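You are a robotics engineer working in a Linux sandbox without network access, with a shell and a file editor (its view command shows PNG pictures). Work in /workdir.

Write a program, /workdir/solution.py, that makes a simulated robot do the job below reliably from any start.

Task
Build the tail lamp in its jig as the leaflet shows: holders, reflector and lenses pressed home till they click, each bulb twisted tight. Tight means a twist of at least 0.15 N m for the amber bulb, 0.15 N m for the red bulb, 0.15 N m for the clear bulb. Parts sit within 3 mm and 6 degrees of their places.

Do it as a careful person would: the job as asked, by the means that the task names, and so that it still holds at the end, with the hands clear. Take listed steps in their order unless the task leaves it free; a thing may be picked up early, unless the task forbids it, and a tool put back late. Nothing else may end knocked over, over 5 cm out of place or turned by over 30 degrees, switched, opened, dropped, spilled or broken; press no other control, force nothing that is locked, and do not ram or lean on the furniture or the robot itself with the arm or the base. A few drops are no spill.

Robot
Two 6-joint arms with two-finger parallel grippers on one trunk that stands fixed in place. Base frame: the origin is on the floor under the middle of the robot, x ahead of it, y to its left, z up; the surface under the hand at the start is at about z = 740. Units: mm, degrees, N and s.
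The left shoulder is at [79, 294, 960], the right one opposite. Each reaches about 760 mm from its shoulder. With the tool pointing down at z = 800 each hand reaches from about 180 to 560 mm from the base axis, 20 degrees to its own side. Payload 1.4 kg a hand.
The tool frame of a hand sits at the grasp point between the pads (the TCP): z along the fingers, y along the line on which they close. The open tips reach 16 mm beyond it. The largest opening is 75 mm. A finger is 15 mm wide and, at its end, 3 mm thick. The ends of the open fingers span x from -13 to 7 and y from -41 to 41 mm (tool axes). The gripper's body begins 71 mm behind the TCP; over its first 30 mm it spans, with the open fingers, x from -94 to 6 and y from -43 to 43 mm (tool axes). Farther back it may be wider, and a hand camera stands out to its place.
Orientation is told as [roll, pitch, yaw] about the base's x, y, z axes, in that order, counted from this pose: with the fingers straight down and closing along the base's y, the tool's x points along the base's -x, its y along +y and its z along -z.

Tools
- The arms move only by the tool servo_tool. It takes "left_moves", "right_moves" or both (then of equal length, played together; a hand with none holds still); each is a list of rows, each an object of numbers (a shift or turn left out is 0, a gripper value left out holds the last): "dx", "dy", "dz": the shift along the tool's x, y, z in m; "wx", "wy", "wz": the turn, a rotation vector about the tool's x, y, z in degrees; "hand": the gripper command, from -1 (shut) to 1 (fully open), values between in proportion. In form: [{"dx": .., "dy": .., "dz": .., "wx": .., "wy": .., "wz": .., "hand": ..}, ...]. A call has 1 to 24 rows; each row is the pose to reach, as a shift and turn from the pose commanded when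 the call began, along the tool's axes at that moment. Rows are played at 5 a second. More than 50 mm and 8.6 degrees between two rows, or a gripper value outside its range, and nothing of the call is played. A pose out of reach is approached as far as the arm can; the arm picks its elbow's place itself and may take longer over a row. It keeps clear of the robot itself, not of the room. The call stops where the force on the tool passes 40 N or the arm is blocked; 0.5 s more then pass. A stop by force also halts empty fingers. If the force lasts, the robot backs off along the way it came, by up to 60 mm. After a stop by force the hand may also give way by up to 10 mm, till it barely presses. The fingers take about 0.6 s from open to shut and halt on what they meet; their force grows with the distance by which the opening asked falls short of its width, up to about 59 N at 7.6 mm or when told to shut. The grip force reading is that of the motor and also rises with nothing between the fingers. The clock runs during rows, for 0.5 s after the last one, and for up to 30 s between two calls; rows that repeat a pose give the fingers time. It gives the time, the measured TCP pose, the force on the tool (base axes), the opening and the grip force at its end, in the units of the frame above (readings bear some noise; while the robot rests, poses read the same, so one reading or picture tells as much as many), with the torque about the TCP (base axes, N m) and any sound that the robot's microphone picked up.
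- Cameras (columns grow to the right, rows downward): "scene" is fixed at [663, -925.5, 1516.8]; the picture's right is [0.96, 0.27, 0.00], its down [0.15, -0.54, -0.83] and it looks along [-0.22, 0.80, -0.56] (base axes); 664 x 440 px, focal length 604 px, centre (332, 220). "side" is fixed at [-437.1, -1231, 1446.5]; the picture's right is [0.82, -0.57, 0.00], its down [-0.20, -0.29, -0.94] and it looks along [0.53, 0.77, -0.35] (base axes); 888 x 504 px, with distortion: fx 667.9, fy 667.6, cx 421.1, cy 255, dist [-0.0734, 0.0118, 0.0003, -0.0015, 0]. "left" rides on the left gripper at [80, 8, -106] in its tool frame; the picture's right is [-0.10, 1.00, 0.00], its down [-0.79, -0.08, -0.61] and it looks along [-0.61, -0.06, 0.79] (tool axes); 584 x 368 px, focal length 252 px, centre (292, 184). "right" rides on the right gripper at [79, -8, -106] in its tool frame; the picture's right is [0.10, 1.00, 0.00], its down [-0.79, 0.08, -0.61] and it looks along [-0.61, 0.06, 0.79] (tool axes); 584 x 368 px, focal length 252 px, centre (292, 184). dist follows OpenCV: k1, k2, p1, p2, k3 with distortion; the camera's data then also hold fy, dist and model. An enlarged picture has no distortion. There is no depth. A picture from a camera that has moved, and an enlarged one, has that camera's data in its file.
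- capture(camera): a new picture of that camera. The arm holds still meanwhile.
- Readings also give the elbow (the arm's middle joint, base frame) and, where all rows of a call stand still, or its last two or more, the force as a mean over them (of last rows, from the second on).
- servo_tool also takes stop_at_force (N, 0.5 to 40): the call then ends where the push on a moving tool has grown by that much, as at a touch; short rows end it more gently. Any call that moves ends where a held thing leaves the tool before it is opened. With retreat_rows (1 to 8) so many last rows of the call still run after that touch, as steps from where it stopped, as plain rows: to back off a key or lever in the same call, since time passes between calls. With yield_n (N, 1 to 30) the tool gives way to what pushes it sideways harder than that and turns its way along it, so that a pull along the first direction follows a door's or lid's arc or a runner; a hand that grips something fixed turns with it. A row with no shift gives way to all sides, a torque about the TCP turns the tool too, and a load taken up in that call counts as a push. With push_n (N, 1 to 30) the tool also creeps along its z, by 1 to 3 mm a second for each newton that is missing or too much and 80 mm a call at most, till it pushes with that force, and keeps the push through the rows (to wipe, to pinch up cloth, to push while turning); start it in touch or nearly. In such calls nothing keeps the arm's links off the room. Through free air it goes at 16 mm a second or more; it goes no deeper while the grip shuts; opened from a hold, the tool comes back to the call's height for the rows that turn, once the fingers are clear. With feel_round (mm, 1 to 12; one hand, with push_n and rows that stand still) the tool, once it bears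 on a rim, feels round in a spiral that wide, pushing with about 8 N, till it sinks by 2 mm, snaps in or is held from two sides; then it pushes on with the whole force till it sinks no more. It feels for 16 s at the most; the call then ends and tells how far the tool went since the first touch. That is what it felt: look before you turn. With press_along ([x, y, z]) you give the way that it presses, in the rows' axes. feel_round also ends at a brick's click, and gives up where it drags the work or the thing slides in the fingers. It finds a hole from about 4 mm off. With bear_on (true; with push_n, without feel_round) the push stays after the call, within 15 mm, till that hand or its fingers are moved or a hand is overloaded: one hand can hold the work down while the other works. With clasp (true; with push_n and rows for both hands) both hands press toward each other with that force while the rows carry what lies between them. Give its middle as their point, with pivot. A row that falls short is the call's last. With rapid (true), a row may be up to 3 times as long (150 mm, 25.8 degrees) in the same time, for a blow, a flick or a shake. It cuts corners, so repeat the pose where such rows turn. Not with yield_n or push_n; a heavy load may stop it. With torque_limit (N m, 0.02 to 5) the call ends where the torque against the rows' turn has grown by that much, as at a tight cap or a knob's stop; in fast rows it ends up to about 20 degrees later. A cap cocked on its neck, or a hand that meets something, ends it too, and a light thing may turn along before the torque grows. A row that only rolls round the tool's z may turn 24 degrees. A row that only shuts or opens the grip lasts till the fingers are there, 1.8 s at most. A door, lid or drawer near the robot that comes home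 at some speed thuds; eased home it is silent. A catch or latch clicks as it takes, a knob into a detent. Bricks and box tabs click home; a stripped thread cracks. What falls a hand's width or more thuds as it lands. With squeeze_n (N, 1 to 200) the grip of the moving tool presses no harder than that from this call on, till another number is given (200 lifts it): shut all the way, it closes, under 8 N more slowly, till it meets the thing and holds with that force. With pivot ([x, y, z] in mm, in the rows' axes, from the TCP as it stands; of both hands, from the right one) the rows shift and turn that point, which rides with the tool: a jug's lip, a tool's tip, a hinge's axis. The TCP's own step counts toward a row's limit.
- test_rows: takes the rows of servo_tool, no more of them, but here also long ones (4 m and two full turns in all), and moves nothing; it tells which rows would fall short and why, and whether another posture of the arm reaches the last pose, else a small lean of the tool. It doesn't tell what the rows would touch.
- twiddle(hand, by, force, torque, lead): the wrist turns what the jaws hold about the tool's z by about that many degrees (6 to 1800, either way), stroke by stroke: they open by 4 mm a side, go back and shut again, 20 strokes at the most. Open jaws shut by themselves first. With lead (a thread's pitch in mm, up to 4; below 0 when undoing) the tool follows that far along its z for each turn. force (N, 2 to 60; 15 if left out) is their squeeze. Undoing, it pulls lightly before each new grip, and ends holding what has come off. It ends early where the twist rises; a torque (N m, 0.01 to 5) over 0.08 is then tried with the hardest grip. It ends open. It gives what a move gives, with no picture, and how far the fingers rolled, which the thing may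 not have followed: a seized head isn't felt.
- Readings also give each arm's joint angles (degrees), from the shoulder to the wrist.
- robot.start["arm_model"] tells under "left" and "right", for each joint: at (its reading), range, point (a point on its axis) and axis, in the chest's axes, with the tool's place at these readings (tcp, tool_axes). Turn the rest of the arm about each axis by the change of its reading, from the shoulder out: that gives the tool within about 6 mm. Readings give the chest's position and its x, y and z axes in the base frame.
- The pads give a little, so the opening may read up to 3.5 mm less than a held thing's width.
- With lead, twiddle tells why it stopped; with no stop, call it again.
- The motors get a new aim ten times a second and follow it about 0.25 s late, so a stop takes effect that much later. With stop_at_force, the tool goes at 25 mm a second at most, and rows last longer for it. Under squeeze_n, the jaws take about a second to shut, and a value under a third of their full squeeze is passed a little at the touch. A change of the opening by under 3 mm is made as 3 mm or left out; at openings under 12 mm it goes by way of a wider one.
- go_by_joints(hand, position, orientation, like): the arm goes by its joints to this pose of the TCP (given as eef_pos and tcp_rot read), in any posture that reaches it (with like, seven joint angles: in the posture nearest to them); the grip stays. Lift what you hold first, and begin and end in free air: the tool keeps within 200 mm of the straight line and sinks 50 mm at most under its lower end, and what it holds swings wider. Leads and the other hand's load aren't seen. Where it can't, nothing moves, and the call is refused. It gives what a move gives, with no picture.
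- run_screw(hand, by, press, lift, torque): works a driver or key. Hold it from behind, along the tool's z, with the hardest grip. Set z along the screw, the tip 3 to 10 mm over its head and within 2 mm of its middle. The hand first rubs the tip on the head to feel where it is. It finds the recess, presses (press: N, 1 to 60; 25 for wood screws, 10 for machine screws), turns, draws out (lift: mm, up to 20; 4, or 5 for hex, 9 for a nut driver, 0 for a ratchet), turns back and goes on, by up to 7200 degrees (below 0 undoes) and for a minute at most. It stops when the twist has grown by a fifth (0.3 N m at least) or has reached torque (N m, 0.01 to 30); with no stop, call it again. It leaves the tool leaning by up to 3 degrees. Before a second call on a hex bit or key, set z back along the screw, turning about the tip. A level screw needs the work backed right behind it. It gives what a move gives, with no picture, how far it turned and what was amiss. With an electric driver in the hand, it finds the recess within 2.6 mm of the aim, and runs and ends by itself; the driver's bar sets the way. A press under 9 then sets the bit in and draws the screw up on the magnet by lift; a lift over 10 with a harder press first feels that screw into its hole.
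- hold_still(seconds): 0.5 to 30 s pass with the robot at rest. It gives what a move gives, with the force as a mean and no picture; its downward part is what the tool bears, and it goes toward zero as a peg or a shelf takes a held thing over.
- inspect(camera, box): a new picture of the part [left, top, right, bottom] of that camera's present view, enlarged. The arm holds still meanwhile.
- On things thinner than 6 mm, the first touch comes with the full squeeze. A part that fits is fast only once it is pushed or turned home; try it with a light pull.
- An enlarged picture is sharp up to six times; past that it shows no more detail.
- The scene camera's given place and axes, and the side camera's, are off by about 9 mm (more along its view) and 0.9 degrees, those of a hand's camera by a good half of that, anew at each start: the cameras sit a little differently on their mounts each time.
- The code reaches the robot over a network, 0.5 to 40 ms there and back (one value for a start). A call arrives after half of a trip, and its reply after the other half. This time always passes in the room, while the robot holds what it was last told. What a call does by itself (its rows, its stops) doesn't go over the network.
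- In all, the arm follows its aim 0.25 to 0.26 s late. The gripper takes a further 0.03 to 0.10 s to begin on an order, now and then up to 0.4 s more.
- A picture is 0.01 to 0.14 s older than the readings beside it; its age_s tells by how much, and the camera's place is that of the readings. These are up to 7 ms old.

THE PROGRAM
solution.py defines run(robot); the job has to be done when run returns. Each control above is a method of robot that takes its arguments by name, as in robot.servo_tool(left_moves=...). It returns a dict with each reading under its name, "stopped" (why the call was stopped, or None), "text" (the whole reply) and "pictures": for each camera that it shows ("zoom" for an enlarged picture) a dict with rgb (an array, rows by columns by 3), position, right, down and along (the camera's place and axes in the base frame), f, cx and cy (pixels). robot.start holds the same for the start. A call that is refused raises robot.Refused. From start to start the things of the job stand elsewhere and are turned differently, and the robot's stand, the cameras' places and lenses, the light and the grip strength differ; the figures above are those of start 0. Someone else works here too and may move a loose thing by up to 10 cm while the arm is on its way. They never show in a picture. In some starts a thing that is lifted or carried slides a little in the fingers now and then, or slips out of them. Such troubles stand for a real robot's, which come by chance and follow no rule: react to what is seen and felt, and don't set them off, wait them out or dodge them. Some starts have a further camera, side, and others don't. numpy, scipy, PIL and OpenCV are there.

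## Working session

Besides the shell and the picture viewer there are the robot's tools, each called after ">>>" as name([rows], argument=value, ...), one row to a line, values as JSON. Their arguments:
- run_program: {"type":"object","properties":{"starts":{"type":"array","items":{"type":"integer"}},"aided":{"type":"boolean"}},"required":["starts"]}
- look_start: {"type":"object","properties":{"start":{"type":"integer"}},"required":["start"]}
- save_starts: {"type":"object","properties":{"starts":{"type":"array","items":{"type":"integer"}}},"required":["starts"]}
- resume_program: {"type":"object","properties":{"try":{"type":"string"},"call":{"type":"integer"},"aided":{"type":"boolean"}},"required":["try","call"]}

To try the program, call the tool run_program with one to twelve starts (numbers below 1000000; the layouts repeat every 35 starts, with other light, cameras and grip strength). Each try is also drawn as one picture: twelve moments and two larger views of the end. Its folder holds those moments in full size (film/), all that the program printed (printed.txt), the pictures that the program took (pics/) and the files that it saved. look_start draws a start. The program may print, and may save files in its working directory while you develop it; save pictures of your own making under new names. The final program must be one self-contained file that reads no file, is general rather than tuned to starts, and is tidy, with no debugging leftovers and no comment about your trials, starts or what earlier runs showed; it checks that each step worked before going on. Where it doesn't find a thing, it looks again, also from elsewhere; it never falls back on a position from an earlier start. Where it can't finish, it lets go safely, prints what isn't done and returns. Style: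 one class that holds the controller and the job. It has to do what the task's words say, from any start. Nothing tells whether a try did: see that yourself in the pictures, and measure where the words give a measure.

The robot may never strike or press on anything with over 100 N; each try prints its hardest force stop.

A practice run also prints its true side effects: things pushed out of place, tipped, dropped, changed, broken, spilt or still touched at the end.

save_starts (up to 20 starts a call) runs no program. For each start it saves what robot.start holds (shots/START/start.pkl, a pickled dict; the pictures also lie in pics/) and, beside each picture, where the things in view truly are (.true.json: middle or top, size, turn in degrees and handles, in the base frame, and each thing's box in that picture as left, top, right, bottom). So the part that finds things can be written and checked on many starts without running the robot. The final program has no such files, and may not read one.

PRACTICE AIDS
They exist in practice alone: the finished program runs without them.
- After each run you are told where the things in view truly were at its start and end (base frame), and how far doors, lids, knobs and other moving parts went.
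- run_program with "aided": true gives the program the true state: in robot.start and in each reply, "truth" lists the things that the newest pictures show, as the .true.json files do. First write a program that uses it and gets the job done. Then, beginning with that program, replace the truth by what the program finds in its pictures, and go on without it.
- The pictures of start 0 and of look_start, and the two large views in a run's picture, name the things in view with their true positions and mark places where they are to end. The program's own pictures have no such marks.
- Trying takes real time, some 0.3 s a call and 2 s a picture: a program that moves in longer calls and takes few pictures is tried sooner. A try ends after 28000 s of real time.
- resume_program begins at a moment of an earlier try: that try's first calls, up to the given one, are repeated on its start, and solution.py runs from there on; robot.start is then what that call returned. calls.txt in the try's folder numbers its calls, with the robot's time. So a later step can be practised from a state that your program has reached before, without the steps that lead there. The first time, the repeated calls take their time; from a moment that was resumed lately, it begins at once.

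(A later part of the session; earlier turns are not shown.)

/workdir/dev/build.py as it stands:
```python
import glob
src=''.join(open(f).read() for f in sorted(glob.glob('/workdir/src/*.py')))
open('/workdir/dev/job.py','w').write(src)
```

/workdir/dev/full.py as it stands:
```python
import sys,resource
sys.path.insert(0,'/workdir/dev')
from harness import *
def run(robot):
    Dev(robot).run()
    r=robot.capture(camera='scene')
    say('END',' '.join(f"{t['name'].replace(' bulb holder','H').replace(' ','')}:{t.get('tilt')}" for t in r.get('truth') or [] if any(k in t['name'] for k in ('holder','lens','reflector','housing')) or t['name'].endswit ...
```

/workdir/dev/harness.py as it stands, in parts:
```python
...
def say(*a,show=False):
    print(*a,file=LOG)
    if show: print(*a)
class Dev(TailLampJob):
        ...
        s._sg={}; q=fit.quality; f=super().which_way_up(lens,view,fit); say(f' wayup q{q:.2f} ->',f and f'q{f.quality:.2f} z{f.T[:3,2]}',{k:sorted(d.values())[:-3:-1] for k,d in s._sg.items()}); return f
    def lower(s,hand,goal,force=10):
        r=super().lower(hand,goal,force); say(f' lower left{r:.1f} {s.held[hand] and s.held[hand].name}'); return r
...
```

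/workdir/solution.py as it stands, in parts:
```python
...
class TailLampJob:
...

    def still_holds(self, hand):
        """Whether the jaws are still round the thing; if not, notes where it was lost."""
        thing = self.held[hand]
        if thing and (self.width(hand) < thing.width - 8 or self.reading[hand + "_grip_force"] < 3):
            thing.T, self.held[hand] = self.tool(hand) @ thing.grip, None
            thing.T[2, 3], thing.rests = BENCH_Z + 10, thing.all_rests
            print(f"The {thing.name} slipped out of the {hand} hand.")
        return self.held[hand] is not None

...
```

View /workdir/runs/075_start1023/film.png

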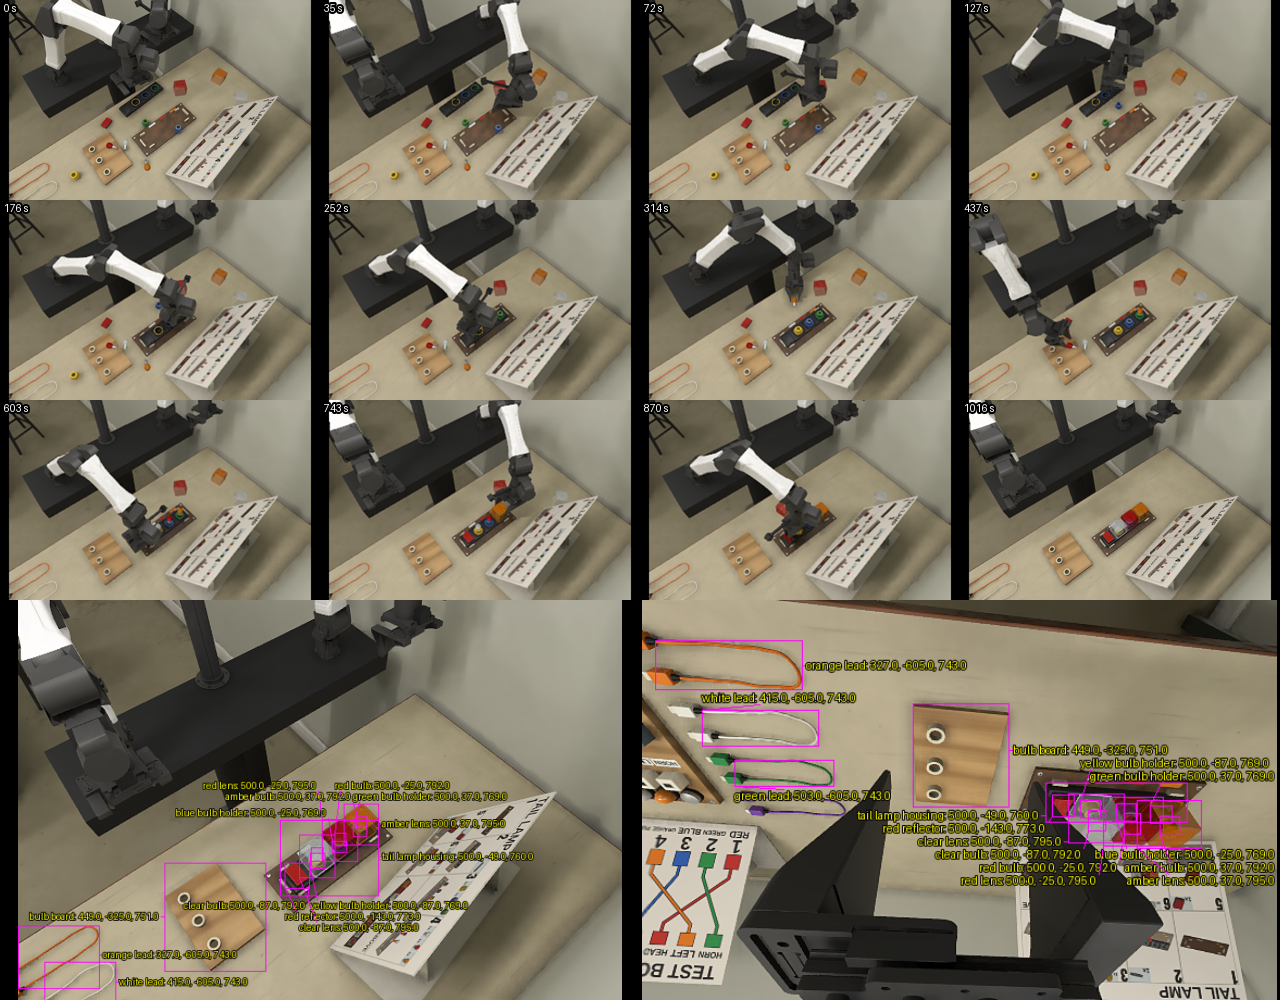

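>>> run_program(starts=[1026,1027,1028,1029,1030,1031], aided=false)

```text
start 1026: the program ran to its end; ended at 801 s after 607 calls; force stops 0; side effects: none; picture: runs/076_start1026/film.png
truly, at the start (base frame, mm): tail lamp housing middle [259.0, -28.0, 752.0], turned -92.0 degrees; green bulb holder middle [307.0, -360.0, 765.0], turned 78.0 degrees; blue bulb holder middle [563.0, -151.0, 755.0], turned -151.0 degrees; yellow bulb holder middle [478.0, -190.0, 755.0], turned 107.0 degrees; amber bulb middle [268.0, -236.0, 751.0], turned -103.0 degrees; red bulb middle [346.0, 0.0, 751.0], turned -122.0 degrees; clear bulb middle [373.0, -410.0, 751.0], turned 96.0 degrees; red reflector middle [340.0, -98.0, 747.0], turned -124.0 degrees; amber lens middle [390.0, 285.0, 768.0], turned -163.0 degrees; red lens middle [483.0, 218.0, 768.0], turned -78.0 degrees; clear lens middle [270.0, 290.0, 768.0], turned 160.0 degrees; bulb board middle [401.0, -308.0, 751.0], turned -93.0 degrees; tail lamp leaflet middle [674.0, 112.0, 873.0], turned -87.0 degrees
truly, at the end (base frame, mm): tail lamp housing middle [450.0, 0.0, 760.0], turned -90.0 degrees; green bulb holder middle [450.0, 86.0, 769.0], turned 26.0 degrees; blue bulb holder middle [450.0, 24.0, 769.0], turned -125.0 degrees; yellow bulb holder middle [450.0, -38.0, 769.0], turned -72.0 degrees; amber bulb middle [450.0, 86.0, 792.0], turned 35.0 degrees; red bulb middle [450.0, 24.0, 792.0], turned 66.0 degrees; clear bulb middle [450.0, -38.0, 792.0], turned -53.0 degrees; red reflector middle [450.0, -94.0, 773.0], turned -90.0 degrees; amber lens middle [450.0, 86.0, 795.0], turned 90.0 degrees; red lens middle [450.0, 24.0, 795.0], turned 91.0 degrees; clear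 lens middle [450.0, -38.0, 795.0], turned 1.0 degrees; bulb board middle [401.0, -308.0, 751.0], turned -93.0 degrees; orange lead middle [277.0, -555.0, 743.0]; white lead middle [366.0, -555.0, 743.0]; green lead middle [454.0, -555.0, 743.0]; orange plug middle [256.0, -653.0, 747.0], turned -180.0 degrees
The red lens slipped out of the left hand.
The tail lamp is built.

start 1027: the program ran to its end; ended at 756 s after 570 calls; force stops 0; side effects: none; picture: runs/076_start1027/film.png
truly, at the start (base frame, mm): tail lamp housing middle [541.0, 90.0, 752.0], turned 92.0 degrees; green bulb holder middle [321.0, -140.0, 755.0], turned 179.0 degrees; blue bulb holder middle [260.0, -117.0, 755.0], turned -31.0 degrees; yellow bulb holder middle [214.0, -243.0, 755.0], turned 88.0 degrees; amber bulb middle [430.0, -402.0, 751.0], turned -118.0 degrees; red bulb middle [278.0, -359.0, 751.0], turned -64.0 degrees; clear bulb middle [517.0, -177.0, 751.0], turned 119.0 degrees; red reflector middle [317.0, -63.0, 747.0], turned -171.0 degrees; amber lens middle [333.0, 351.0, 768.0], turned 124.0 degrees; red lens middle [505.0, 282.0, 768.0], turned 93.0 degrees; clear lens middle [299.0, 64.0, 768.0], turned 61.0 degrees; bulb board middle [354.0, -244.0, 751.0], turned -86.0 degrees; tail lamp leaflet middle [715.0, 15.0, 873.0], turned -86.0 degrees
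truly, at the end (base frame, mm): tail lamp housing middle [449.0, 1.0, 760.0], turned -90.0 degrees; green bulb holder middle [449.0, 87.0, 769.0], turned -175.0 degrees; blue bulb holder middle [449.0, 25.0, 769.0], turned -179.0 degrees; yellow bulb holder middle [449.0, -37.0, 769.0], turned -54.0 degrees; amber bulb middle [449.0, 87.0, 792.0], turned 125.0 degrees; red bulb middle [449.0, 25.0, 792.0], turned 119.0 degrees; clear bulb middle [450.0, -37.0, 792.0], turned 82.0 degrees; red reflector middle [450.0, -93.0, 773.0], turned -90.0 degrees; amber lens middle [449.0, 87.0, 795.0], turned 91.0 degrees; red lens middle [449.0, 25.0, 795.0], turned 91.0 degrees; clear lens middle [449.0, -37.0, 795.0], turned 0.0 degrees; bulb board middle [354.0, -244.0, 751.0], turned -86.0 degrees; orange lead middle [277.0, -555.0, 743.0]; white lead middle [366.0, -555.0, 743.0]; green lead middle [454.0, -555.0, 743.0]; orange plug middle [256.0, -653.0, 747.0], turned -180.0 degrees
The tail lamp is built.

start 1028: the program ran to its end; ended at 784 s after 582 calls; force stops 0; side effects: none; picture: runs/076_start1028/film.png
truly, at the start (base frame, mm): tail lamp housing middle [391.0, 165.0, 752.0], turned 118.0 degrees; green bulb holder middle [524.0, 82.0, 763.0], turned 42.0 degrees; blue bulb holder middle [648.0, -144.0, 755.0], turned -26.0 degrees; yellow bulb holder middle [593.0, -34.0, 763.0], turned 14.0 degrees; amber bulb middle [358.0, -209.0, 751.0], turned 163.0 degrees; red bulb middle [458.0, -197.0, 761.0], turned -38.0 degrees; clear bulb middle [573.0, -76.0, 751.0], turned 10.0 degrees; red reflector middle [369.0, -18.0, 747.0], turned 113.0 degrees; amber lens middle [530.0, 340.0, 768.0], turned -151.0 degrees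; red lens middle [732.0, 329.0, 768.0], turned 60.0 degrees; clear lens middle [509.0, 486.0, 768.0], turned 45.0 degrees; orange lead middle [377.0, -455.0, 743.0]; orange plug middle [356.0, -553.0, 747.0], turned -180.0 degrees; orange plug middle [398.0, -553.0, 747.0], turned 180.0 degrees; white lead middle [465.0, -455.0, 743.0]; white plug middle [444.0, -553.0, 747.0], turned -180.0 degrees
truly, at the end (base frame, mm): tail lamp housing middle [550.0, 101.0, 760.0], turned -90.0 degrees; green bulb holder middle [549.0, 187.0, 769.0], turned -106.0 degrees; blue bulb holder middle [550.0, 125.0, 769.0], turned -8.0 degrees; yellow bulb holder middle [550.0, 63.0, 769.0], turned -18.0 degrees; amber bulb middle [549.0, 187.0, 792.0], turned 159.0 degrees; red bulb middle [550.0, 125.0, 792.0], turned 111.0 degrees; clear bulb middle [550.0, 63.0, 792.0], turned 156.0 degrees; red reflector middle [550.0, 7.0, 773.0], turned 89.0 degrees; amber lens middle [549.0, 187.0, 795.0], turned 0.0 degrees; red lens middle [550.0, 125.0, 795.0], turned -90.0 degrees; clear lens middle [550.0, 63.0, 795.0], turned -90.0 degrees; orange lead middle [377.0, -455.0, 743.0]; bulb board middle [468.0, -203.0, 751.0], turned -80.0 degrees; white lead middle [465.0, -455.0, 743.0]; orange plug middle [356.0, -553.0, 747.0], turned -180.0 degrees; orange plug middle [398.0, -553.0, 747.0], turned 180.0 degrees
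The tail lamp is built.

start 1029: the program ran to its end; ended at 717 s after 540 calls; force stops 0; side effects: none; picture: runs/076_start1029/film.png
truly, at the start (base frame, mm): tail lamp housing middle [350.0, 50.0, 752.0], turned 114.0 degrees; green bulb holder middle [646.0, -118.0, 755.0], turned 17.0 degrees; blue bulb holder middle [414.0, -124.0, 755.0], turned 98.0 degrees; yellow bulb holder middle [448.0, -250.0, 765.0], turned -45.0 degrees; amber bulb middle [311.0, -136.0, 751.0], turned 141.0 degrees; red bulb middle [333.0, -332.0, 751.0], turned 152.0 degrees; clear bulb middle [587.0, 62.0, 751.0], turned 126.0 degrees; red reflector middle [302.0, -189.0, 747.0], turned -81.0 degrees; amber lens middle [440.0, 309.0, 768.0], turned 96.0 degrees; red lens middle [564.0, 257.0, 768.0], turned -94.0 degrees; clear lens middle [321.0, 281.0, 768.0], turned -8.0 degrees; orange lead middle [327.0, -505.0, 743.0]; white lead middle [415.0, -505.0, 743.0]; orange plug middle [306.0, -603.0, 747.0], turned -180.0 degrees; orange plug middle [348.0, -603.0, 747.0], turned 180.0 degrees; white plug middle [394.0, -603.0, 747.0], turned -180.0 degrees
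truly, at the end (base frame, mm): tail lamp housing middle [500.0, 49.0, 760.0], turned -90.0 degrees; green bulb holder middle [500.0, 135.0, 769.0], turned 33.0 degrees; blue bulb holder middle [500.0, 73.0, 769.0], turned 76.0 degrees; yellow bulb holder middle [500.0, 11.0, 769.0], turned 74.0 degrees; amber bulb middle [500.0, 135.0, 792.0], turned 84.0 degrees; red bulb middle [500.0, 73.0, 792.0], turned 63.0 degrees; clear bulb middle [500.0, 11.0, 792.0], turned 97.0 degrees; red reflector middle [500.0, -45.0, 773.0], turned -90.0 degrees; amber lens middle [500.0, 135.0, 795.0], turned 90.0 degrees; red lens middle [500.0, 73.0, 795.0], turned -179.0 degrees; clear lens middle [500.0, 11.0, 795.0], turned -180.0 degrees; orange lead middle [327.0, -505.0, 743.0]; bulb board middle [444.0, -246.0, 751.0], turned -90.0 degrees; white lead middle [415.0, -505.0, 743.0]; orange plug middle [306.0, -603.0, 747.0], turned -180.0 degrees; orange plug middle [348.0, -603.0, 747.0], turned 180.0 degrees
The tail lamp is built.

start 1030: the program ran to its end; ended at 642 s after 513 calls; force stops 0; side effects: none; picture: runs/076_start1030/film.png
truly, at the start (base frame, mm): tail lamp housing middle [304.0, 192.0, 752.0], turned 112.0 degrees; green bulb holder middle [545.0, 2.0, 755.0], turned -34.0 degrees; blue bulb holder middle [402.0, -157.0, 765.0], turned -139.0 degrees; yellow bulb holder middle [487.0, -269.0, 755.0], turned -178.0 degrees; amber bulb middle [268.0, -90.0, 751.0], turned 56.0 degrees; red bulb middle [428.0, 30.0, 759.0], turned 149.0 degrees; clear bulb middle [335.0, -31.0, 751.0], turned 172.0 degrees; red reflector middle [554.0, 90.0, 747.0], turned 87.0 degrees; amber lens middle [402.0, 470.0, 768.0],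 turned 146.0 degrees; red lens middle [549.0, 178.0, 768.0], turned -66.0 degrees; clear lens middle [280.0, 413.0, 768.0], turned -54.0 degrees; orange lead middle [277.0, -455.0, 743.0]; white lead middle [365.0, -455.0, 743.0]; orange plug middle [298.0, -553.0, 747.0], turned 180.0 degrees; green lead middle [453.0, -455.0, 743.0]; white plug middle [344.0, -553.0, 747.0], turned -180.0 degrees
truly, at the end (base frame, mm): tail lamp housing middle [449.0, 99.0, 760.0], turned -90.0 degrees; green bulb holder middle [449.0, 185.0, 769.0], turned -93.0 degrees; blue bulb holder middle [449.0, 123.0, 769.0], turned -151.0 degrees; yellow bulb holder middle [449.0, 61.0, 769.0], turned 144.0 degrees; amber bulb middle [449.0, 185.0, 792.0], turned -7.0 degrees; red bulb middle [449.0, 123.0, 792.0], turned 88.0 degrees; clear bulb middle [449.0, 61.0, 792.0], turned 19.0 degrees; red reflector middle [449.0, 5.0, 773.0], turned 89.0 degrees; amber lens middle [449.0, 185.0, 795.0], turned 90.0 degrees; red lens middle [449.0, 123.0, 795.0], turned -179.0 degrees; clear lens middle [449.0, 61.0, 795.0], turned -90.0 degrees; orange lead middle [277.0, -455.0, 743.0]; white lead middle [365.0, -455.0, 743.0]; orange plug middle [256.0, -553.0, 747.0], turned -180.0 degrees; orange plug middle [298.0, -553.0, 747.0], turned 180.0 degrees; green lead middle [453.0, -455.0, 743.0]
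The tail lamp is built.

start 1031: the program ran to its end; ended at 796 s after 601 calls; force stops 0; side effects: none; picture: runs/076_start1031/film.png
truly, at the start (base frame, mm): tail lamp housing middle [522.0, 464.0, 752.0], turned -81.0 degrees; green bulb holder middle [757.0, -39.0, 755.0], turned -127.0 degrees; blue bulb holder middle [548.0, 88.0, 763.0], turned 129.0 degrees; yellow bulb holder middle [432.0, 2.0, 755.0], turned -37.0 degrees; amber bulb middle [486.0, -131.0, 761.0], turned 97.0 degrees; red bulb middle [479.0, -214.0, 751.0], turned 138.0 degrees; clear bulb middle [557.0, -32.0, 751.0], turned -127.0 degrees; red reflector middle [578.0, -270.0, 747.0], turned -85.0 degrees; amber lens middle [621.0, 336.0, 768.0], turned 167.0 degrees; red lens middle [415.0, 365.0, 768.0], turned 70.0 degrees; clear lens middle [411.0, 500.0, 768.0], turned 128.0 degrees; orange lead middle [377.0, -405.0, 743.0]; orange plug middle [356.0, -503.0, 747.0], turned -180.0 degrees; orange plug middle [398.0, -503.0, 747.0], turned -180.0 degrees; white lead middle [465.0, -405.0, 743.0]; white plug middle [444.0, -503.0, 747.0], turned -180.0 degrees
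truly, at the end (base frame, mm): tail lamp housing middle [550.0, 151.0, 760.0], turned -90.0 degrees; green bulb holder middle [550.0, 236.0, 769.0], turned -145.0 degrees; blue bulb holder middle [550.0, 175.0, 769.0], turned -140.0 degrees; yellow bulb holder middle [550.0, 113.0, 769.0], turned -56.0 degrees; amber bulb middle [549.0, 236.0, 793.0], turned 57.0 degrees; red bulb middle [550.0, 175.0, 792.0], turned 140.0 degrees; clear bulb middle [550.0, 112.0, 792.0], turned 115.0 degrees; red reflector middle [550.0, 57.0, 773.0], turned -89.0 degrees; amber lens middle [550.0, 237.0, 795.0], turned 90.0 degrees; red lens middle [550.0, 175.0, 795.0], turned -90.0 degrees; clear lens middle [550.0, 113.0, 795.0], turned 90.0 degrees; orange lead middle [377.0, -405.0, 743.0]; orange plug middle [356.0, -503.0, 747.0], turned -180.0 degrees; orange plug middle [398.0, -503.0, 747.0], turned -180.0 degrees; white lead middle [465.0, -405.0, 743.0]; white plug middle [444.0, -503.0, 747.0], turned -180.0 degrees
The tail lamp is built.
```

```bash
cd /workdir; cmp solution.py dev/cand_075.py && echo same; python3 - <<'EOF'
import re
s=open('/workdir/dev/harness.py').read()
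if 'def still_holds' not in s:
    s=s.replace("    def lower(s,hand,goal,force=10):","""    def still_holds(s,hand):
        t=s.held[hand]; r=super().still_holds(hand)
        if t and not r: say(f' LOST slip {t.name} lean{t.grasp.lean} w{t.width} #{s.ncall}')
        return r
    def lower(s,hand,goal,force=10):""")
    open('/workdir/dev/harness.py','w').write(s)
EOF
python3 dev/build.py; cp dev/full.py solution.py; grep -n "SQUEEZE" src/15_things.py src/10_geometry.py
```

```text
same
src/10_geometry.py:278:SQUEEZE, LIGHT_SQUEEZE, BEARING = 50., 16., 18.
```

>>> run_program(starts=[1022,1023,1024,1025,1026], aided=true)

```text
start 1022: the program ran to its end; ended at 1391 s after 1087 calls; force stops 0; side effects: none; picture: runs/077_start1022/film.png
truly, at the start (base frame, mm): tail lamp housing middle [324.0, 76.0, 752.0], turned -81.0 degrees; green bulb holder middle [505.0, -62.0, 763.0], turned -93.0 degrees; blue bulb holder middle [608.0, -83.0, 755.0], turned 143.0 degrees; yellow bulb holder middle [415.0, 35.0, 755.0], turned -38.0 degrees; amber bulb middle [288.0, -302.0, 751.0], turned 175.0 degrees; red bulb middle [307.0, -408.0, 751.0], turned -19.0 degrees; clear bulb middle [361.0, -153.0, 751.0], turned 138.0 degrees; red reflector middle [602.0, -202.0, 747.0], turned 29.0 degrees; amber lens middle [605.0, 95.0, 768.0], turned -90.0 degrees; red lens middle [567.0, 228.0, 768.0], turned -155.0 degrees; clear lens middle [416.0, 258.0, 768.0], turned -29.0 degrees; bulb board middle [459.0, -285.0, 751.0], turned -93.0 degrees
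truly, at the end (base frame, mm): tail lamp housing middle [500.0, -1.0, 760.0], turned -90.0 degrees; green bulb holder middle [500.0, 85.0, 769.0], turned 158.0 degrees; blue bulb holder middle [500.0, 23.0, 769.0], turned 76.0 degrees; yellow bulb holder middle [500.0, -39.0, 769.0], turned 153.0 degrees; amber bulb middle [500.0, 86.0, 792.0], turned 69.0 degrees; red bulb middle [500.0, 23.0, 792.0], turned -9.0 degrees; clear bulb middle [500.0, -39.0, 792.0], turned 79.0 degrees; red reflector middle [500.0, -95.0, 773.0], turned 90.0 degrees; amber lens middle [500.0, 85.0, 795.0], turned 180.0 degrees; red lens middle [500.0, 23.0, 795.0], turned 90.0 degrees; clear lens middle [295.0, 325.0, 768.0], turned 117.0 degrees; bulb board middle [459.0, -285.0, 751.0], turned -93.0 degrees; orange lead middle [327.0, -555.0, 743.0]; white lead middle [415.0, -555.0, 743.0]; orange plug middle [306.0, -653.0, 747.0], turned -180.0 degrees; green lead middle [503.0, -555.0, 743.0]
The clear lens slipped out of the left hand.
Not done: clear lens

start 1023: the program ran to its end; ended at 721 s after 547 calls; force stops 0; side effects: none; picture: runs/077_start1023/film.png
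truly, at the start (base frame, mm): tail lamp housing middle [308.0, -39.0, 752.0], turned -86.0 degrees; green bulb holder middle [428.0, -106.0, 755.0], turned -32.0 degrees; blue bulb holder middle [545.0, -14.0, 763.0], turned 93.0 degrees; yellow bulb holder middle [440.0, -464.0, 755.0], turned 12.0 degrees; amber bulb middle [583.0, -216.0, 751.0], turned 113.0 degrees; red bulb middle [430.0, -286.0, 761.0], turned -10.0 degrees; clear bulb middle [455.0, -234.0, 751.0], turned -81.0 degrees; red reflector middle [313.0, -244.0, 747.0], turned 22.0 degrees; amber lens middle [459.0, 341.0, 768.0], turned -79.0 degrees; red lens middle [387.0, 138.0, 768.0], turned 150.0 degrees; clear lens middle [616.0, 319.0, 768.0], turned -140.0 degrees; bulb board middle [449.0, -325.0, 751.0], turned -90.0 degrees; tail lamp leaflet middle [722.0, 40.0, 873.0], turned -82.0 degrees
truly, at the end (base frame, mm): tail lamp housing middle [500.0, -49.0, 760.0], turned -90.0 degrees; green bulb holder middle [500.0, 37.0, 769.0], turned -82.0 degrees; blue bulb holder middle [500.0, -25.0, 769.0], turned -133.0 degrees; yellow bulb holder middle [500.0, -87.0, 769.0], turned -141.0 degrees; amber bulb middle [500.0, 36.0, 792.0], turned 62.0 degrees; red bulb middle [500.0, -25.0, 792.0], turned -173.0 degrees; clear bulb middle [500.0, -88.0, 792.0], turned 64.0 degrees; red reflector middle [500.0, -143.0, 773.0], turned -90.0 degrees; amber lens middle [500.0, 37.0, 795.0], turned 90.0 degrees; red lens middle [500.0, -25.0, 795.0], turned 180.0 degrees; clear lens middle [500.0, -87.0, 795.0], turned -180.0 degrees; bulb board middle [449.0, -325.0, 751.0], turned -90.0 degrees; orange lead middle [327.0, -605.0, 743.0]; white lead middle [415.0, -605.0, 743.0]; green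 lead middle [503.0, -605.0, 743.0]
The housing slipped out of the right hand.
The tail lamp is built.

start 1024: the program ran to its end; ended at 662 s after 514 calls; force stops 0; side effects: none; picture: runs/077_start1024/film.png
truly, at the start (base frame, mm): tail lamp housing middle [314.0, 110.0, 752.0], turned -92.0 degrees; green bulb holder middle [298.0, -117.0, 755.0], turned 45.0 degrees; blue bulb holder middle [544.0, 11.0, 755.0], turned -150.0 degrees; yellow bulb holder middle [480.0, -109.0, 755.0], turned -134.0 degrees; amber bulb middle [475.0, -198.0, 754.0], turned 123.0 degrees; red bulb middle [441.0, -5.0, 759.0], turned -138.0 degrees; clear bulb middle [325.0, -409.0, 751.0], turned -21.0 degrees; red reflector middle [572.0, -78.0, 747.0], turned -77.0 degrees; amber lens middle [562.0, 163.0, 768.0], turned -89.0 degrees; red lens middle [528.0, 276.0, 768.0], turned 109.0 degrees; clear lens middle [281.0, 342.0, 768.0], turned -137.0 degrees; bulb board middle [391.0, -257.0, 751.0], turned -109.0 degrees; tail lamp leaflet middle [722.0, 117.0, 873.0], turned -87.0 degrees; orange lead middle [277.0, -505.0, 743.0]; white lead middle [365.0, -505.0, 743.0]
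truly, at the end (base frame, mm): tail lamp housing middle [450.0, 50.0, 760.0], turned -90.0 degrees; green bulb holder middle [450.0, 136.0, 769.0], turned -95.0 degrees; blue bulb holder middle [450.0, 74.0, 769.0], turned 174.0 degrees; yellow bulb holder middle [450.0, 12.0, 769.0], turned 105.0 degrees; amber bulb middle [449.0, 136.0, 793.0], turned 34.0 degrees; red bulb middle [450.0, 74.0, 792.0], turned 92.0 degrees; clear bulb middle [450.0, 12.0, 792.0], turned -71.0 degrees; red reflector middle [450.0, -44.0, 773.0], turned -90.0 degrees; amber lens middle [450.0, 136.0, 795.0], turned 90.0 degrees; red lens middle [450.0, 74.0, 795.0], turned 90.0 degrees; clear lens middle [450.0, 12.0, 795.0], turned -179.0 degrees; bulb board middle [391.0, -257.0, 751.0], turned -109.0 degrees; orange lead middle [277.0, -505.0, 743.0]; white lead middle [365.0, -505.0, 743.0]; green lead middle [453.0, -505.0, 743.0]; orange plug middle [256.0, -603.0, 747.0], turned -180.0 degrees
The tail lamp is built.

start 1025: the program ran to its end; ended at 745 s after 560 calls; force stops 0; side effects: none; picture: runs/077_start1025/film.png
truly, at the start (base frame, mm): tail lamp housing middle [251.0, 72.0, 752.0], turned -75.0 degrees; green bulb holder middle [511.0, -114.0, 755.0], turned 170.0 degrees; blue bulb holder middle [405.0, -35.0, 763.0], turned 148.0 degrees; yellow bulb holder middle [244.0, -153.0, 755.0], turned 36.0 degrees; amber bulb middle [470.0, -195.0, 751.0], turned 25.0 degrees; red bulb middle [415.0, -128.0, 759.0], turned 23.0 degrees; clear bulb middle [224.0, -356.0, 751.0], turned 56.0 degrees; red reflector middle [502.0, -51.0, 747.0], turned 118.0 degrees; amber lens middle [312.0, 286.0, 768.0], turned 112.0 degrees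; red lens middle [567.0, 134.0, 768.0], turned 26.0 degrees; clear lens middle [470.0, 315.0, 768.0], turned -16.0 degrees; bulb board middle [349.0, -325.0, 751.0], turned -90.0 degrees; tail lamp leaflet middle [690.0, -140.0, 873.0], turned -97.0 degrees
truly, at the end (base frame, mm): tail lamp housing middle [398.0, -51.0, 760.0], turned -90.0 degrees; green bulb holder middle [398.0, 35.0, 769.0], turned -17.0 degrees; blue bulb holder middle [398.0, -27.0, 769.0], turned -59.0 degrees; yellow bulb holder middle [398.0, -89.0, 769.0], turned -106.0 degrees; amber bulb middle [398.0, 35.0, 792.0], turned 0.0 degrees; red bulb middle [398.0, -27.0, 793.0], turned 62.0 degrees; clear bulb middle [398.0, -89.0, 792.0], turned 160.0 degrees; red reflector middle [398.0, -145.0, 773.0], turned 91.0 degrees; amber lens middle [398.0, 35.0, 795.0], turned 0.0 degrees; red lens middle [398.0, -27.0, 795.0], turned 0.0 degrees; clear lens middle [398.0, -89.0, 795.0], turned -90.0 degrees; bulb board middle [349.0, -325.0, 751.0], turned -90.0 degrees; orange lead middle [227.0, -605.0, 743.0]; white lead middle [316.0, -605.0, 743.0]; green lead middle [404.0, -605.0, 743.0]; purple lead middle [491.0, -605.0, 743.0]
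The tail lamp is built.

start 1026: the program ran to its end; ended at 678 s after 508 calls; force stops 0; side effects: none; picture: runs/077_start1026/film.png
truly, at the start (base frame, mm): tail lamp housing middle [259.0, -28.0, 752.0], turned -92.0 degrees; green bulb holder middle [307.0, -360.0, 765.0], turned 78.0 degrees; blue bulb holder middle [563.0, -151.0, 755.0], turned -151.0 degrees; yellow bulb holder middle [478.0, -190.0, 755.0], turned 107.0 degrees; amber bulb middle [268.0, -236.0, 751.0], turned -103.0 degrees; red bulb middle [346.0, 0.0, 751.0], turned -122.0 degrees; clear bulb middle [373.0, -410.0, 751.0], turned 96.0 degrees; red reflector middle [340.0, -98.0, 747.0], turned -124.0 degrees; amber lens middle [390.0, 285.0, 768.0], turned -163.0 degrees; red lens middle [483.0, 218.0, 768.0], turned -78.0 degrees; clear lens middle [270.0, 290.0, 768.0], turned 160.0 degrees; bulb board middle [401.0, -308.0, 751.0], turned -93.0 degrees; tail lamp leaflet middle [674.0, 112.0, 873.0], turned -87.0 degrees
truly, at the end (base frame, mm): tail lamp housing middle [450.0, 1.0, 760.0], turned -90.0 degrees; green bulb holder middle [450.0, 86.0, 769.0], turned 30.0 degrees; blue bulb holder middle [450.0, 25.0, 769.0], turned 31.0 degrees; yellow bulb holder middle [450.0, -38.0, 769.0], turned 101.0 degrees; amber bulb middle [450.0, 86.0, 792.0], turned 31.0 degrees; red bulb middle [450.0, 25.0, 792.0], turned 69.0 degrees; clear bulb middle [450.0, -38.0, 792.0], turned -124.0 degrees; red reflector middle [450.0, -93.0, 773.0], turned -89.0 degrees; amber lens middle [450.0, 87.0, 795.0], turned -180.0 degrees; red lens middle [450.0, 25.0, 795.0], turned -180.0 degrees; clear lens middle [450.0, -37.0, 795.0], turned 1.0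 degrees; bulb board middle [401.0, -308.0, 751.0], turned -93.0 degrees; orange lead middle [277.0, -555.0, 743.0]; white lead middle [366.0, -555.0, 743.0]; green lead middle [454.0, -555.0, 743.0]; orange plug middle [256.0, -653.0, 747.0], turned -180.0 degrees
The tail lamp is built.
```

```bash
cd /workdir; cp dev/cand_075.py solution.py; dev/sm.sh 077 | cut -c1-900; n=$(grep -n LOST runs/077_start1022/log.txt | head -1 | cut -d: -f1); sed -n "$((n-12)),$((n+60))p" runs/077_start1022/log.txt | cut -c1-170
```

```text
== 077_start1022 Not done: clear lens
SLID reflector [-3.  -0.6  1.3  0.2 12.5 -0.3] #390; insert reflector x9; insert red lens x6; STOP LOST; pick clear lens! #541; pick clear lens! #585; pick clear lens! #592; pick clear lens! #599; pick clear lens! #606; pick clear lens! #613; pick clear lens! #620; pick clear lens! #627; pick clear lens! #634; pick clear lens! #641; install clear lens! #641; pick clear lens! #651; pick clear lens! #658; pick clear lens! #665; pick clear lens! #672; pick clear lens! #679; pick clear lens! #686; pick clear lens! #693; pick clear lens! #700; pick clear lens! #707; pick clear lens! #714; install clear lens! #714; pick clear lens! #724; pick clear lens! #731 ...
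== 077_start1023 The tail lamp is built.
STOP #95; STOP LOST; pick housing! #95 
== 077_start1024 The tail lamp is built.
caught ! #236; insert amber bulb! #238; install amber bulb! #238 
== 077_start1025 The tail lamp is built.
plan red bulb right lean0 cost25.7; SLID amber bulb [  0.6   0.2   2.6   8.4  -1.9 -17.3] #243; insert reflector x3; insert clear lens x3 
== 077_start1026 The tail lamp is built.
pick housing! #70; insert housing x3; plan red bulb right lean-60 cost28.8; caught ! #324; insert clear bulb! #326; install clear bulb! #326 
  #533 t670 l9  at[444.3 254.5 833.2] F[0.2 0.6 0.5] M0.01 w75.0 g0 
 wayup q0.97 -> q0.97 z[-0.  0.  1.] {365: [2.0, 0.2]}
 accept clear lens True q0.97 at[412.9 258.1 764.6] tilt1 err[-3.1  0.1 -3.4] ttilt0 #534
= locate clear lens -> True #534 t670
 plan clear lens left lean-36 cost6.2 final=True skew0 to[497.9 -32.1 808.9]
  #536 t673 l12  at[409.8 261.2 840.5] F[ 0.3 -0.6 -0.5] M0.06 w75.0 g0 
 refit clear lens q0.35 found0.79 col0.45 n296 d[3.  2.5 1.5] rot[-1.3  0.1  0.2] #537 true[416.0, 258.0, 768.0] tilt0 mine[416.  260.6 766.1]
  #538 t675 l4 stop12 at[410.1 263.8 810.6] F[-0.4 -0.2 -0.1] M0.03 w67.1 g0 
  #539 t677 l7 stop10 at[408.9 264.2 780.8] F[0.5 0.2 0.8] M-0.01 w67.1 g0 
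 lower left-0.2 None
  #540 t678 l1 sque16.0 at[408.8 263.7 780.5] F[-0.9  0.9  1.9] M0.03 w55.6 g15 
  #541 t679 l3  at[411.2 263.9 843.2] F[-0.3  0.2 -2. ] M0.03 w55.9 g0 
 LOST slip clear lens lean-36 w55.6 #541
= pick clear lens -> False #541 t679
 plan clear lens left lean-36 cost6.5 final=True skew0 to[497.9 -32.1 808.9]
  #543 t683 l13  at[440.  253.6 869.6] F[-1.3 -0.9  0.5] M0.02 w74.6 g0 
 wayup q0.00 -> q0.00 z[ 0. -0. -1.] {392: [1.2, 0.2]}
 accept clear lens False q0.00 at[418.3 259.  769.6] tilt178 err[123.3 -66.    1.6] ttilt180 #544
 accept clear lens False q0.00 at[419.  261.3 769.7] tilt2 err[124.  -63.7   1.7] ttilt180 #545
 plan clear lens left lean-36 cost6.5 final=True skew0 to[497.9 -32.1 808.9]
  #547 t686 l10  at[395.6 256.5 873.7] F[1.  0.3 0. ] M0.01 w74.6 g0 
 wayup q0.00 -> q0.00 z[ 0. -0. -1.] {466: [1.2, 0.4]}
 accept clear lens False q0.00 at[412.5 259.5 769.5] tilt178 err[117.5 -65.5   1.5] ttilt180 #548
 accept clear lens False q0.00 at[417.3 258.2 769.6] tilt2 err[122.3 -66.8   1.6] ttilt180 #549
  #551 t688 l8  at[268.5 369.  958.7] F[ 1.  -0.9 -0.8] M0.02 w44.7 g0 
  #554 t691 l9  at[429.6 369.8 957.7] F[-0.5  0.1  0. ] M-0.03 w7.6 g0 
  #557 t693 l10  at[406.8 123.2 960.6] F[ 2.5 -0.3  0.4] M-0.02 w0.0 g0 
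  #560 t695 l6  at[277.8  79.2 960.3] F[ 2.  -0.9  0.1] M-0.05 w0.0 g0 
 accept clear lens False q0.30 at[291.2 326.7 774.9] tilt1 err[-3.8  1.7  6.9] ttilt180 #561
  #563 t698 l8  at[267.7 326.4 998.3] F[ 0.8  1.  -0.3] M-0.01 w0.0 g0 
  #565 t699 r5  at[ 266.7 -369.6  959.5] F[-0.8 -0.1  0.2] M-0.01 w0.0 g43 
  #568 t702 r9  at[ 428.5 -370.2  960.5] F[-3.3 -0.5 -1.5] M0.01 w0.0 g42 
  #571 t704 r10  at[ 404.9 -120.3  959.4] F[1.2 0.7 0.6] M0.03 w0.0 g42 
  #574 t706 r6  at[281.1 -81.7 959.7] F[0.9 1.5 1.2] M0.07 w0.0 g42 
 accept clear lens True q0.69 at[293.3 324.  775.1] tilt177 err[-1.7 -1.   7.1] ttilt180 #575
= search clear lens -> True #575 t706
 plan clear lens left lean132 cost21.4 final=False skew0 to[347.5  82.2 774.9]
  #577 t709 r8  at[ 263.8 -328.3  996.8] F[ 1.8 -0.4  0.7] M0.01 w0.0 g42 
  #579 t712 l11  at[285.4 301.9 869.1] F[ 1.  -0.6 -0.1] M-0.03 w75.0 g0 
 wayup q0.60 -> q0.62 z[-0.  0. -1.] {598: [1.2, 0.4], 672: [1.2, 0.4]}
 accept clear lens True q0.62 at[294.3 326.7 766.1] tilt180 err[-0.7  1.7 -1.9] ttilt180 #581
= locate clear lens -> True #581 t712
 plan clear lens left lean132 cost21.4 final=False skew0 to[347.5  82.2 774.9]
  #583 t718 l24  at[283.3 332.5 965.5] F[0.2 0.4 0.9] M0.01 w75.0 g0 
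  #584 t721 l10  at[290.7 333.4 833.4] F[-0.2  0.   0.6] M-0.01 w75.0 g0 
 refit clear lens q0.12 found0.69 col0.17 n204 d[-0.6  0.3  0.4] rot[-0.7 -0.  -0.1] #585 true[295.0, 325.0, 768.0] tilt180 mine[293.7 327.1 766.5]
= pick clear lens -> False #585 t721
 plan clear lens left lean132 cost21.4 final=False skew0 to[347.5  82.2 774.9]
  #587 t726 l18  at[317.6 323.9 857.6] F[-1.6 -0.5  0.2] M-0.03 w75.0 g0 
 wayup q0.37 -> q0.37 z[-0. -0. -1.] {392: [1.2, 0.2], 691: [1.2, 0.3]}
 accept clear lens True q0.37 at[292.  325.6 767.4] tilt180 err[-3.   0.6 -0.6] ttilt180 #589
= locate clear lens -> True #589 t726
 plan clear lens left lean132 cost21.5 final=False skew0 to[347.5  82.2 774.9]
  #591 t730 l17  at[289.3 331.8 835.2] F[ 0.  -0.5  1.1] M-0.02 w75.0 g0 
 refit clear lens q0.11 found0.67 col0.17 n185 d[ 1.6  1.8 -1. ] rot[ 0.5 -0.   0. ] #592 true[295.0, 325.0, 768.0] tilt180 mine[293.5 327.4 766.4]
= pick clear lens -> False #592 t730
 plan clear lens left lean132 cost21.5 final=False skew0 to[347.5  82.2 774.9]
  #594 t735 l18  at[316.6 323.1 860.5] F[-1.6  0.7  0.9] M-0.02 w75.0 g0 
 wayup q0.37 -> q0.37 z[-0. -0. -1.] {395: [1.2, 0.3], 703: [1.2, 0.2]}
 accept clear lens True q0.37 at[291.7 326.2 767.4] tilt180 err[-3.3  1.2 -0.6] ttilt180 #596
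= locate clear lens -> True #596 t735
 plan clear lens left lean132 cost21.5 final=False skew0 to[347.5  82.2 774.9]
  #598 t740 l17  at[287.2 332.8 833.3] F[-0.9 -1.4  0.7] M0.0 w75.0 g0 
 refit clear lens q0.12 found0.70 col0.17 n206 d[ 1.8  1.3 -0.8] rot[ 0.7 -0.1 -0.1] #599 true[295.0, 325.0, 768.0] tilt180 mine[293.5 327.5 766.6]
= pick clear lens -> False #599 t740
 plan clear lens left lean132 cost21.5 final=False skew0 to[347.5  82.2 774.9]
  #601 t744 l18  at[316.1 323.2 861.3] F[-0.7 -0.6  0.7] M-0.04 w75.0 g0 
 wayup q0.37 -> q0.37 z[-0. -0. -1.] {396: [1.2, 0.2], 703: [1.2, 0.3]}
 accept clear lens True q0.37 at[291.6 326.  767.4] tilt180 err[-3.4  1.  -0.6] ttilt180 #603
= locate clear lens -> True #603 t744
 plan clear lens left lean132 cost21.5 final=False skew0 to[347.5  82.2 774.9]
  #605 t749 l17  at[289.  332.2 833.2] F[-0.9 -1.1  0.2] M-0.01 w75.0 g0 
 refit clear lens q0.12 found0.71 col0.17 n200 d[ 1.8  1.4 -1. ] rot[ 0.6 -0.  -0. ] #606 true[295.0, 325.0, 768.0] tilt180 mine[293.4 327.4 766.4]
```

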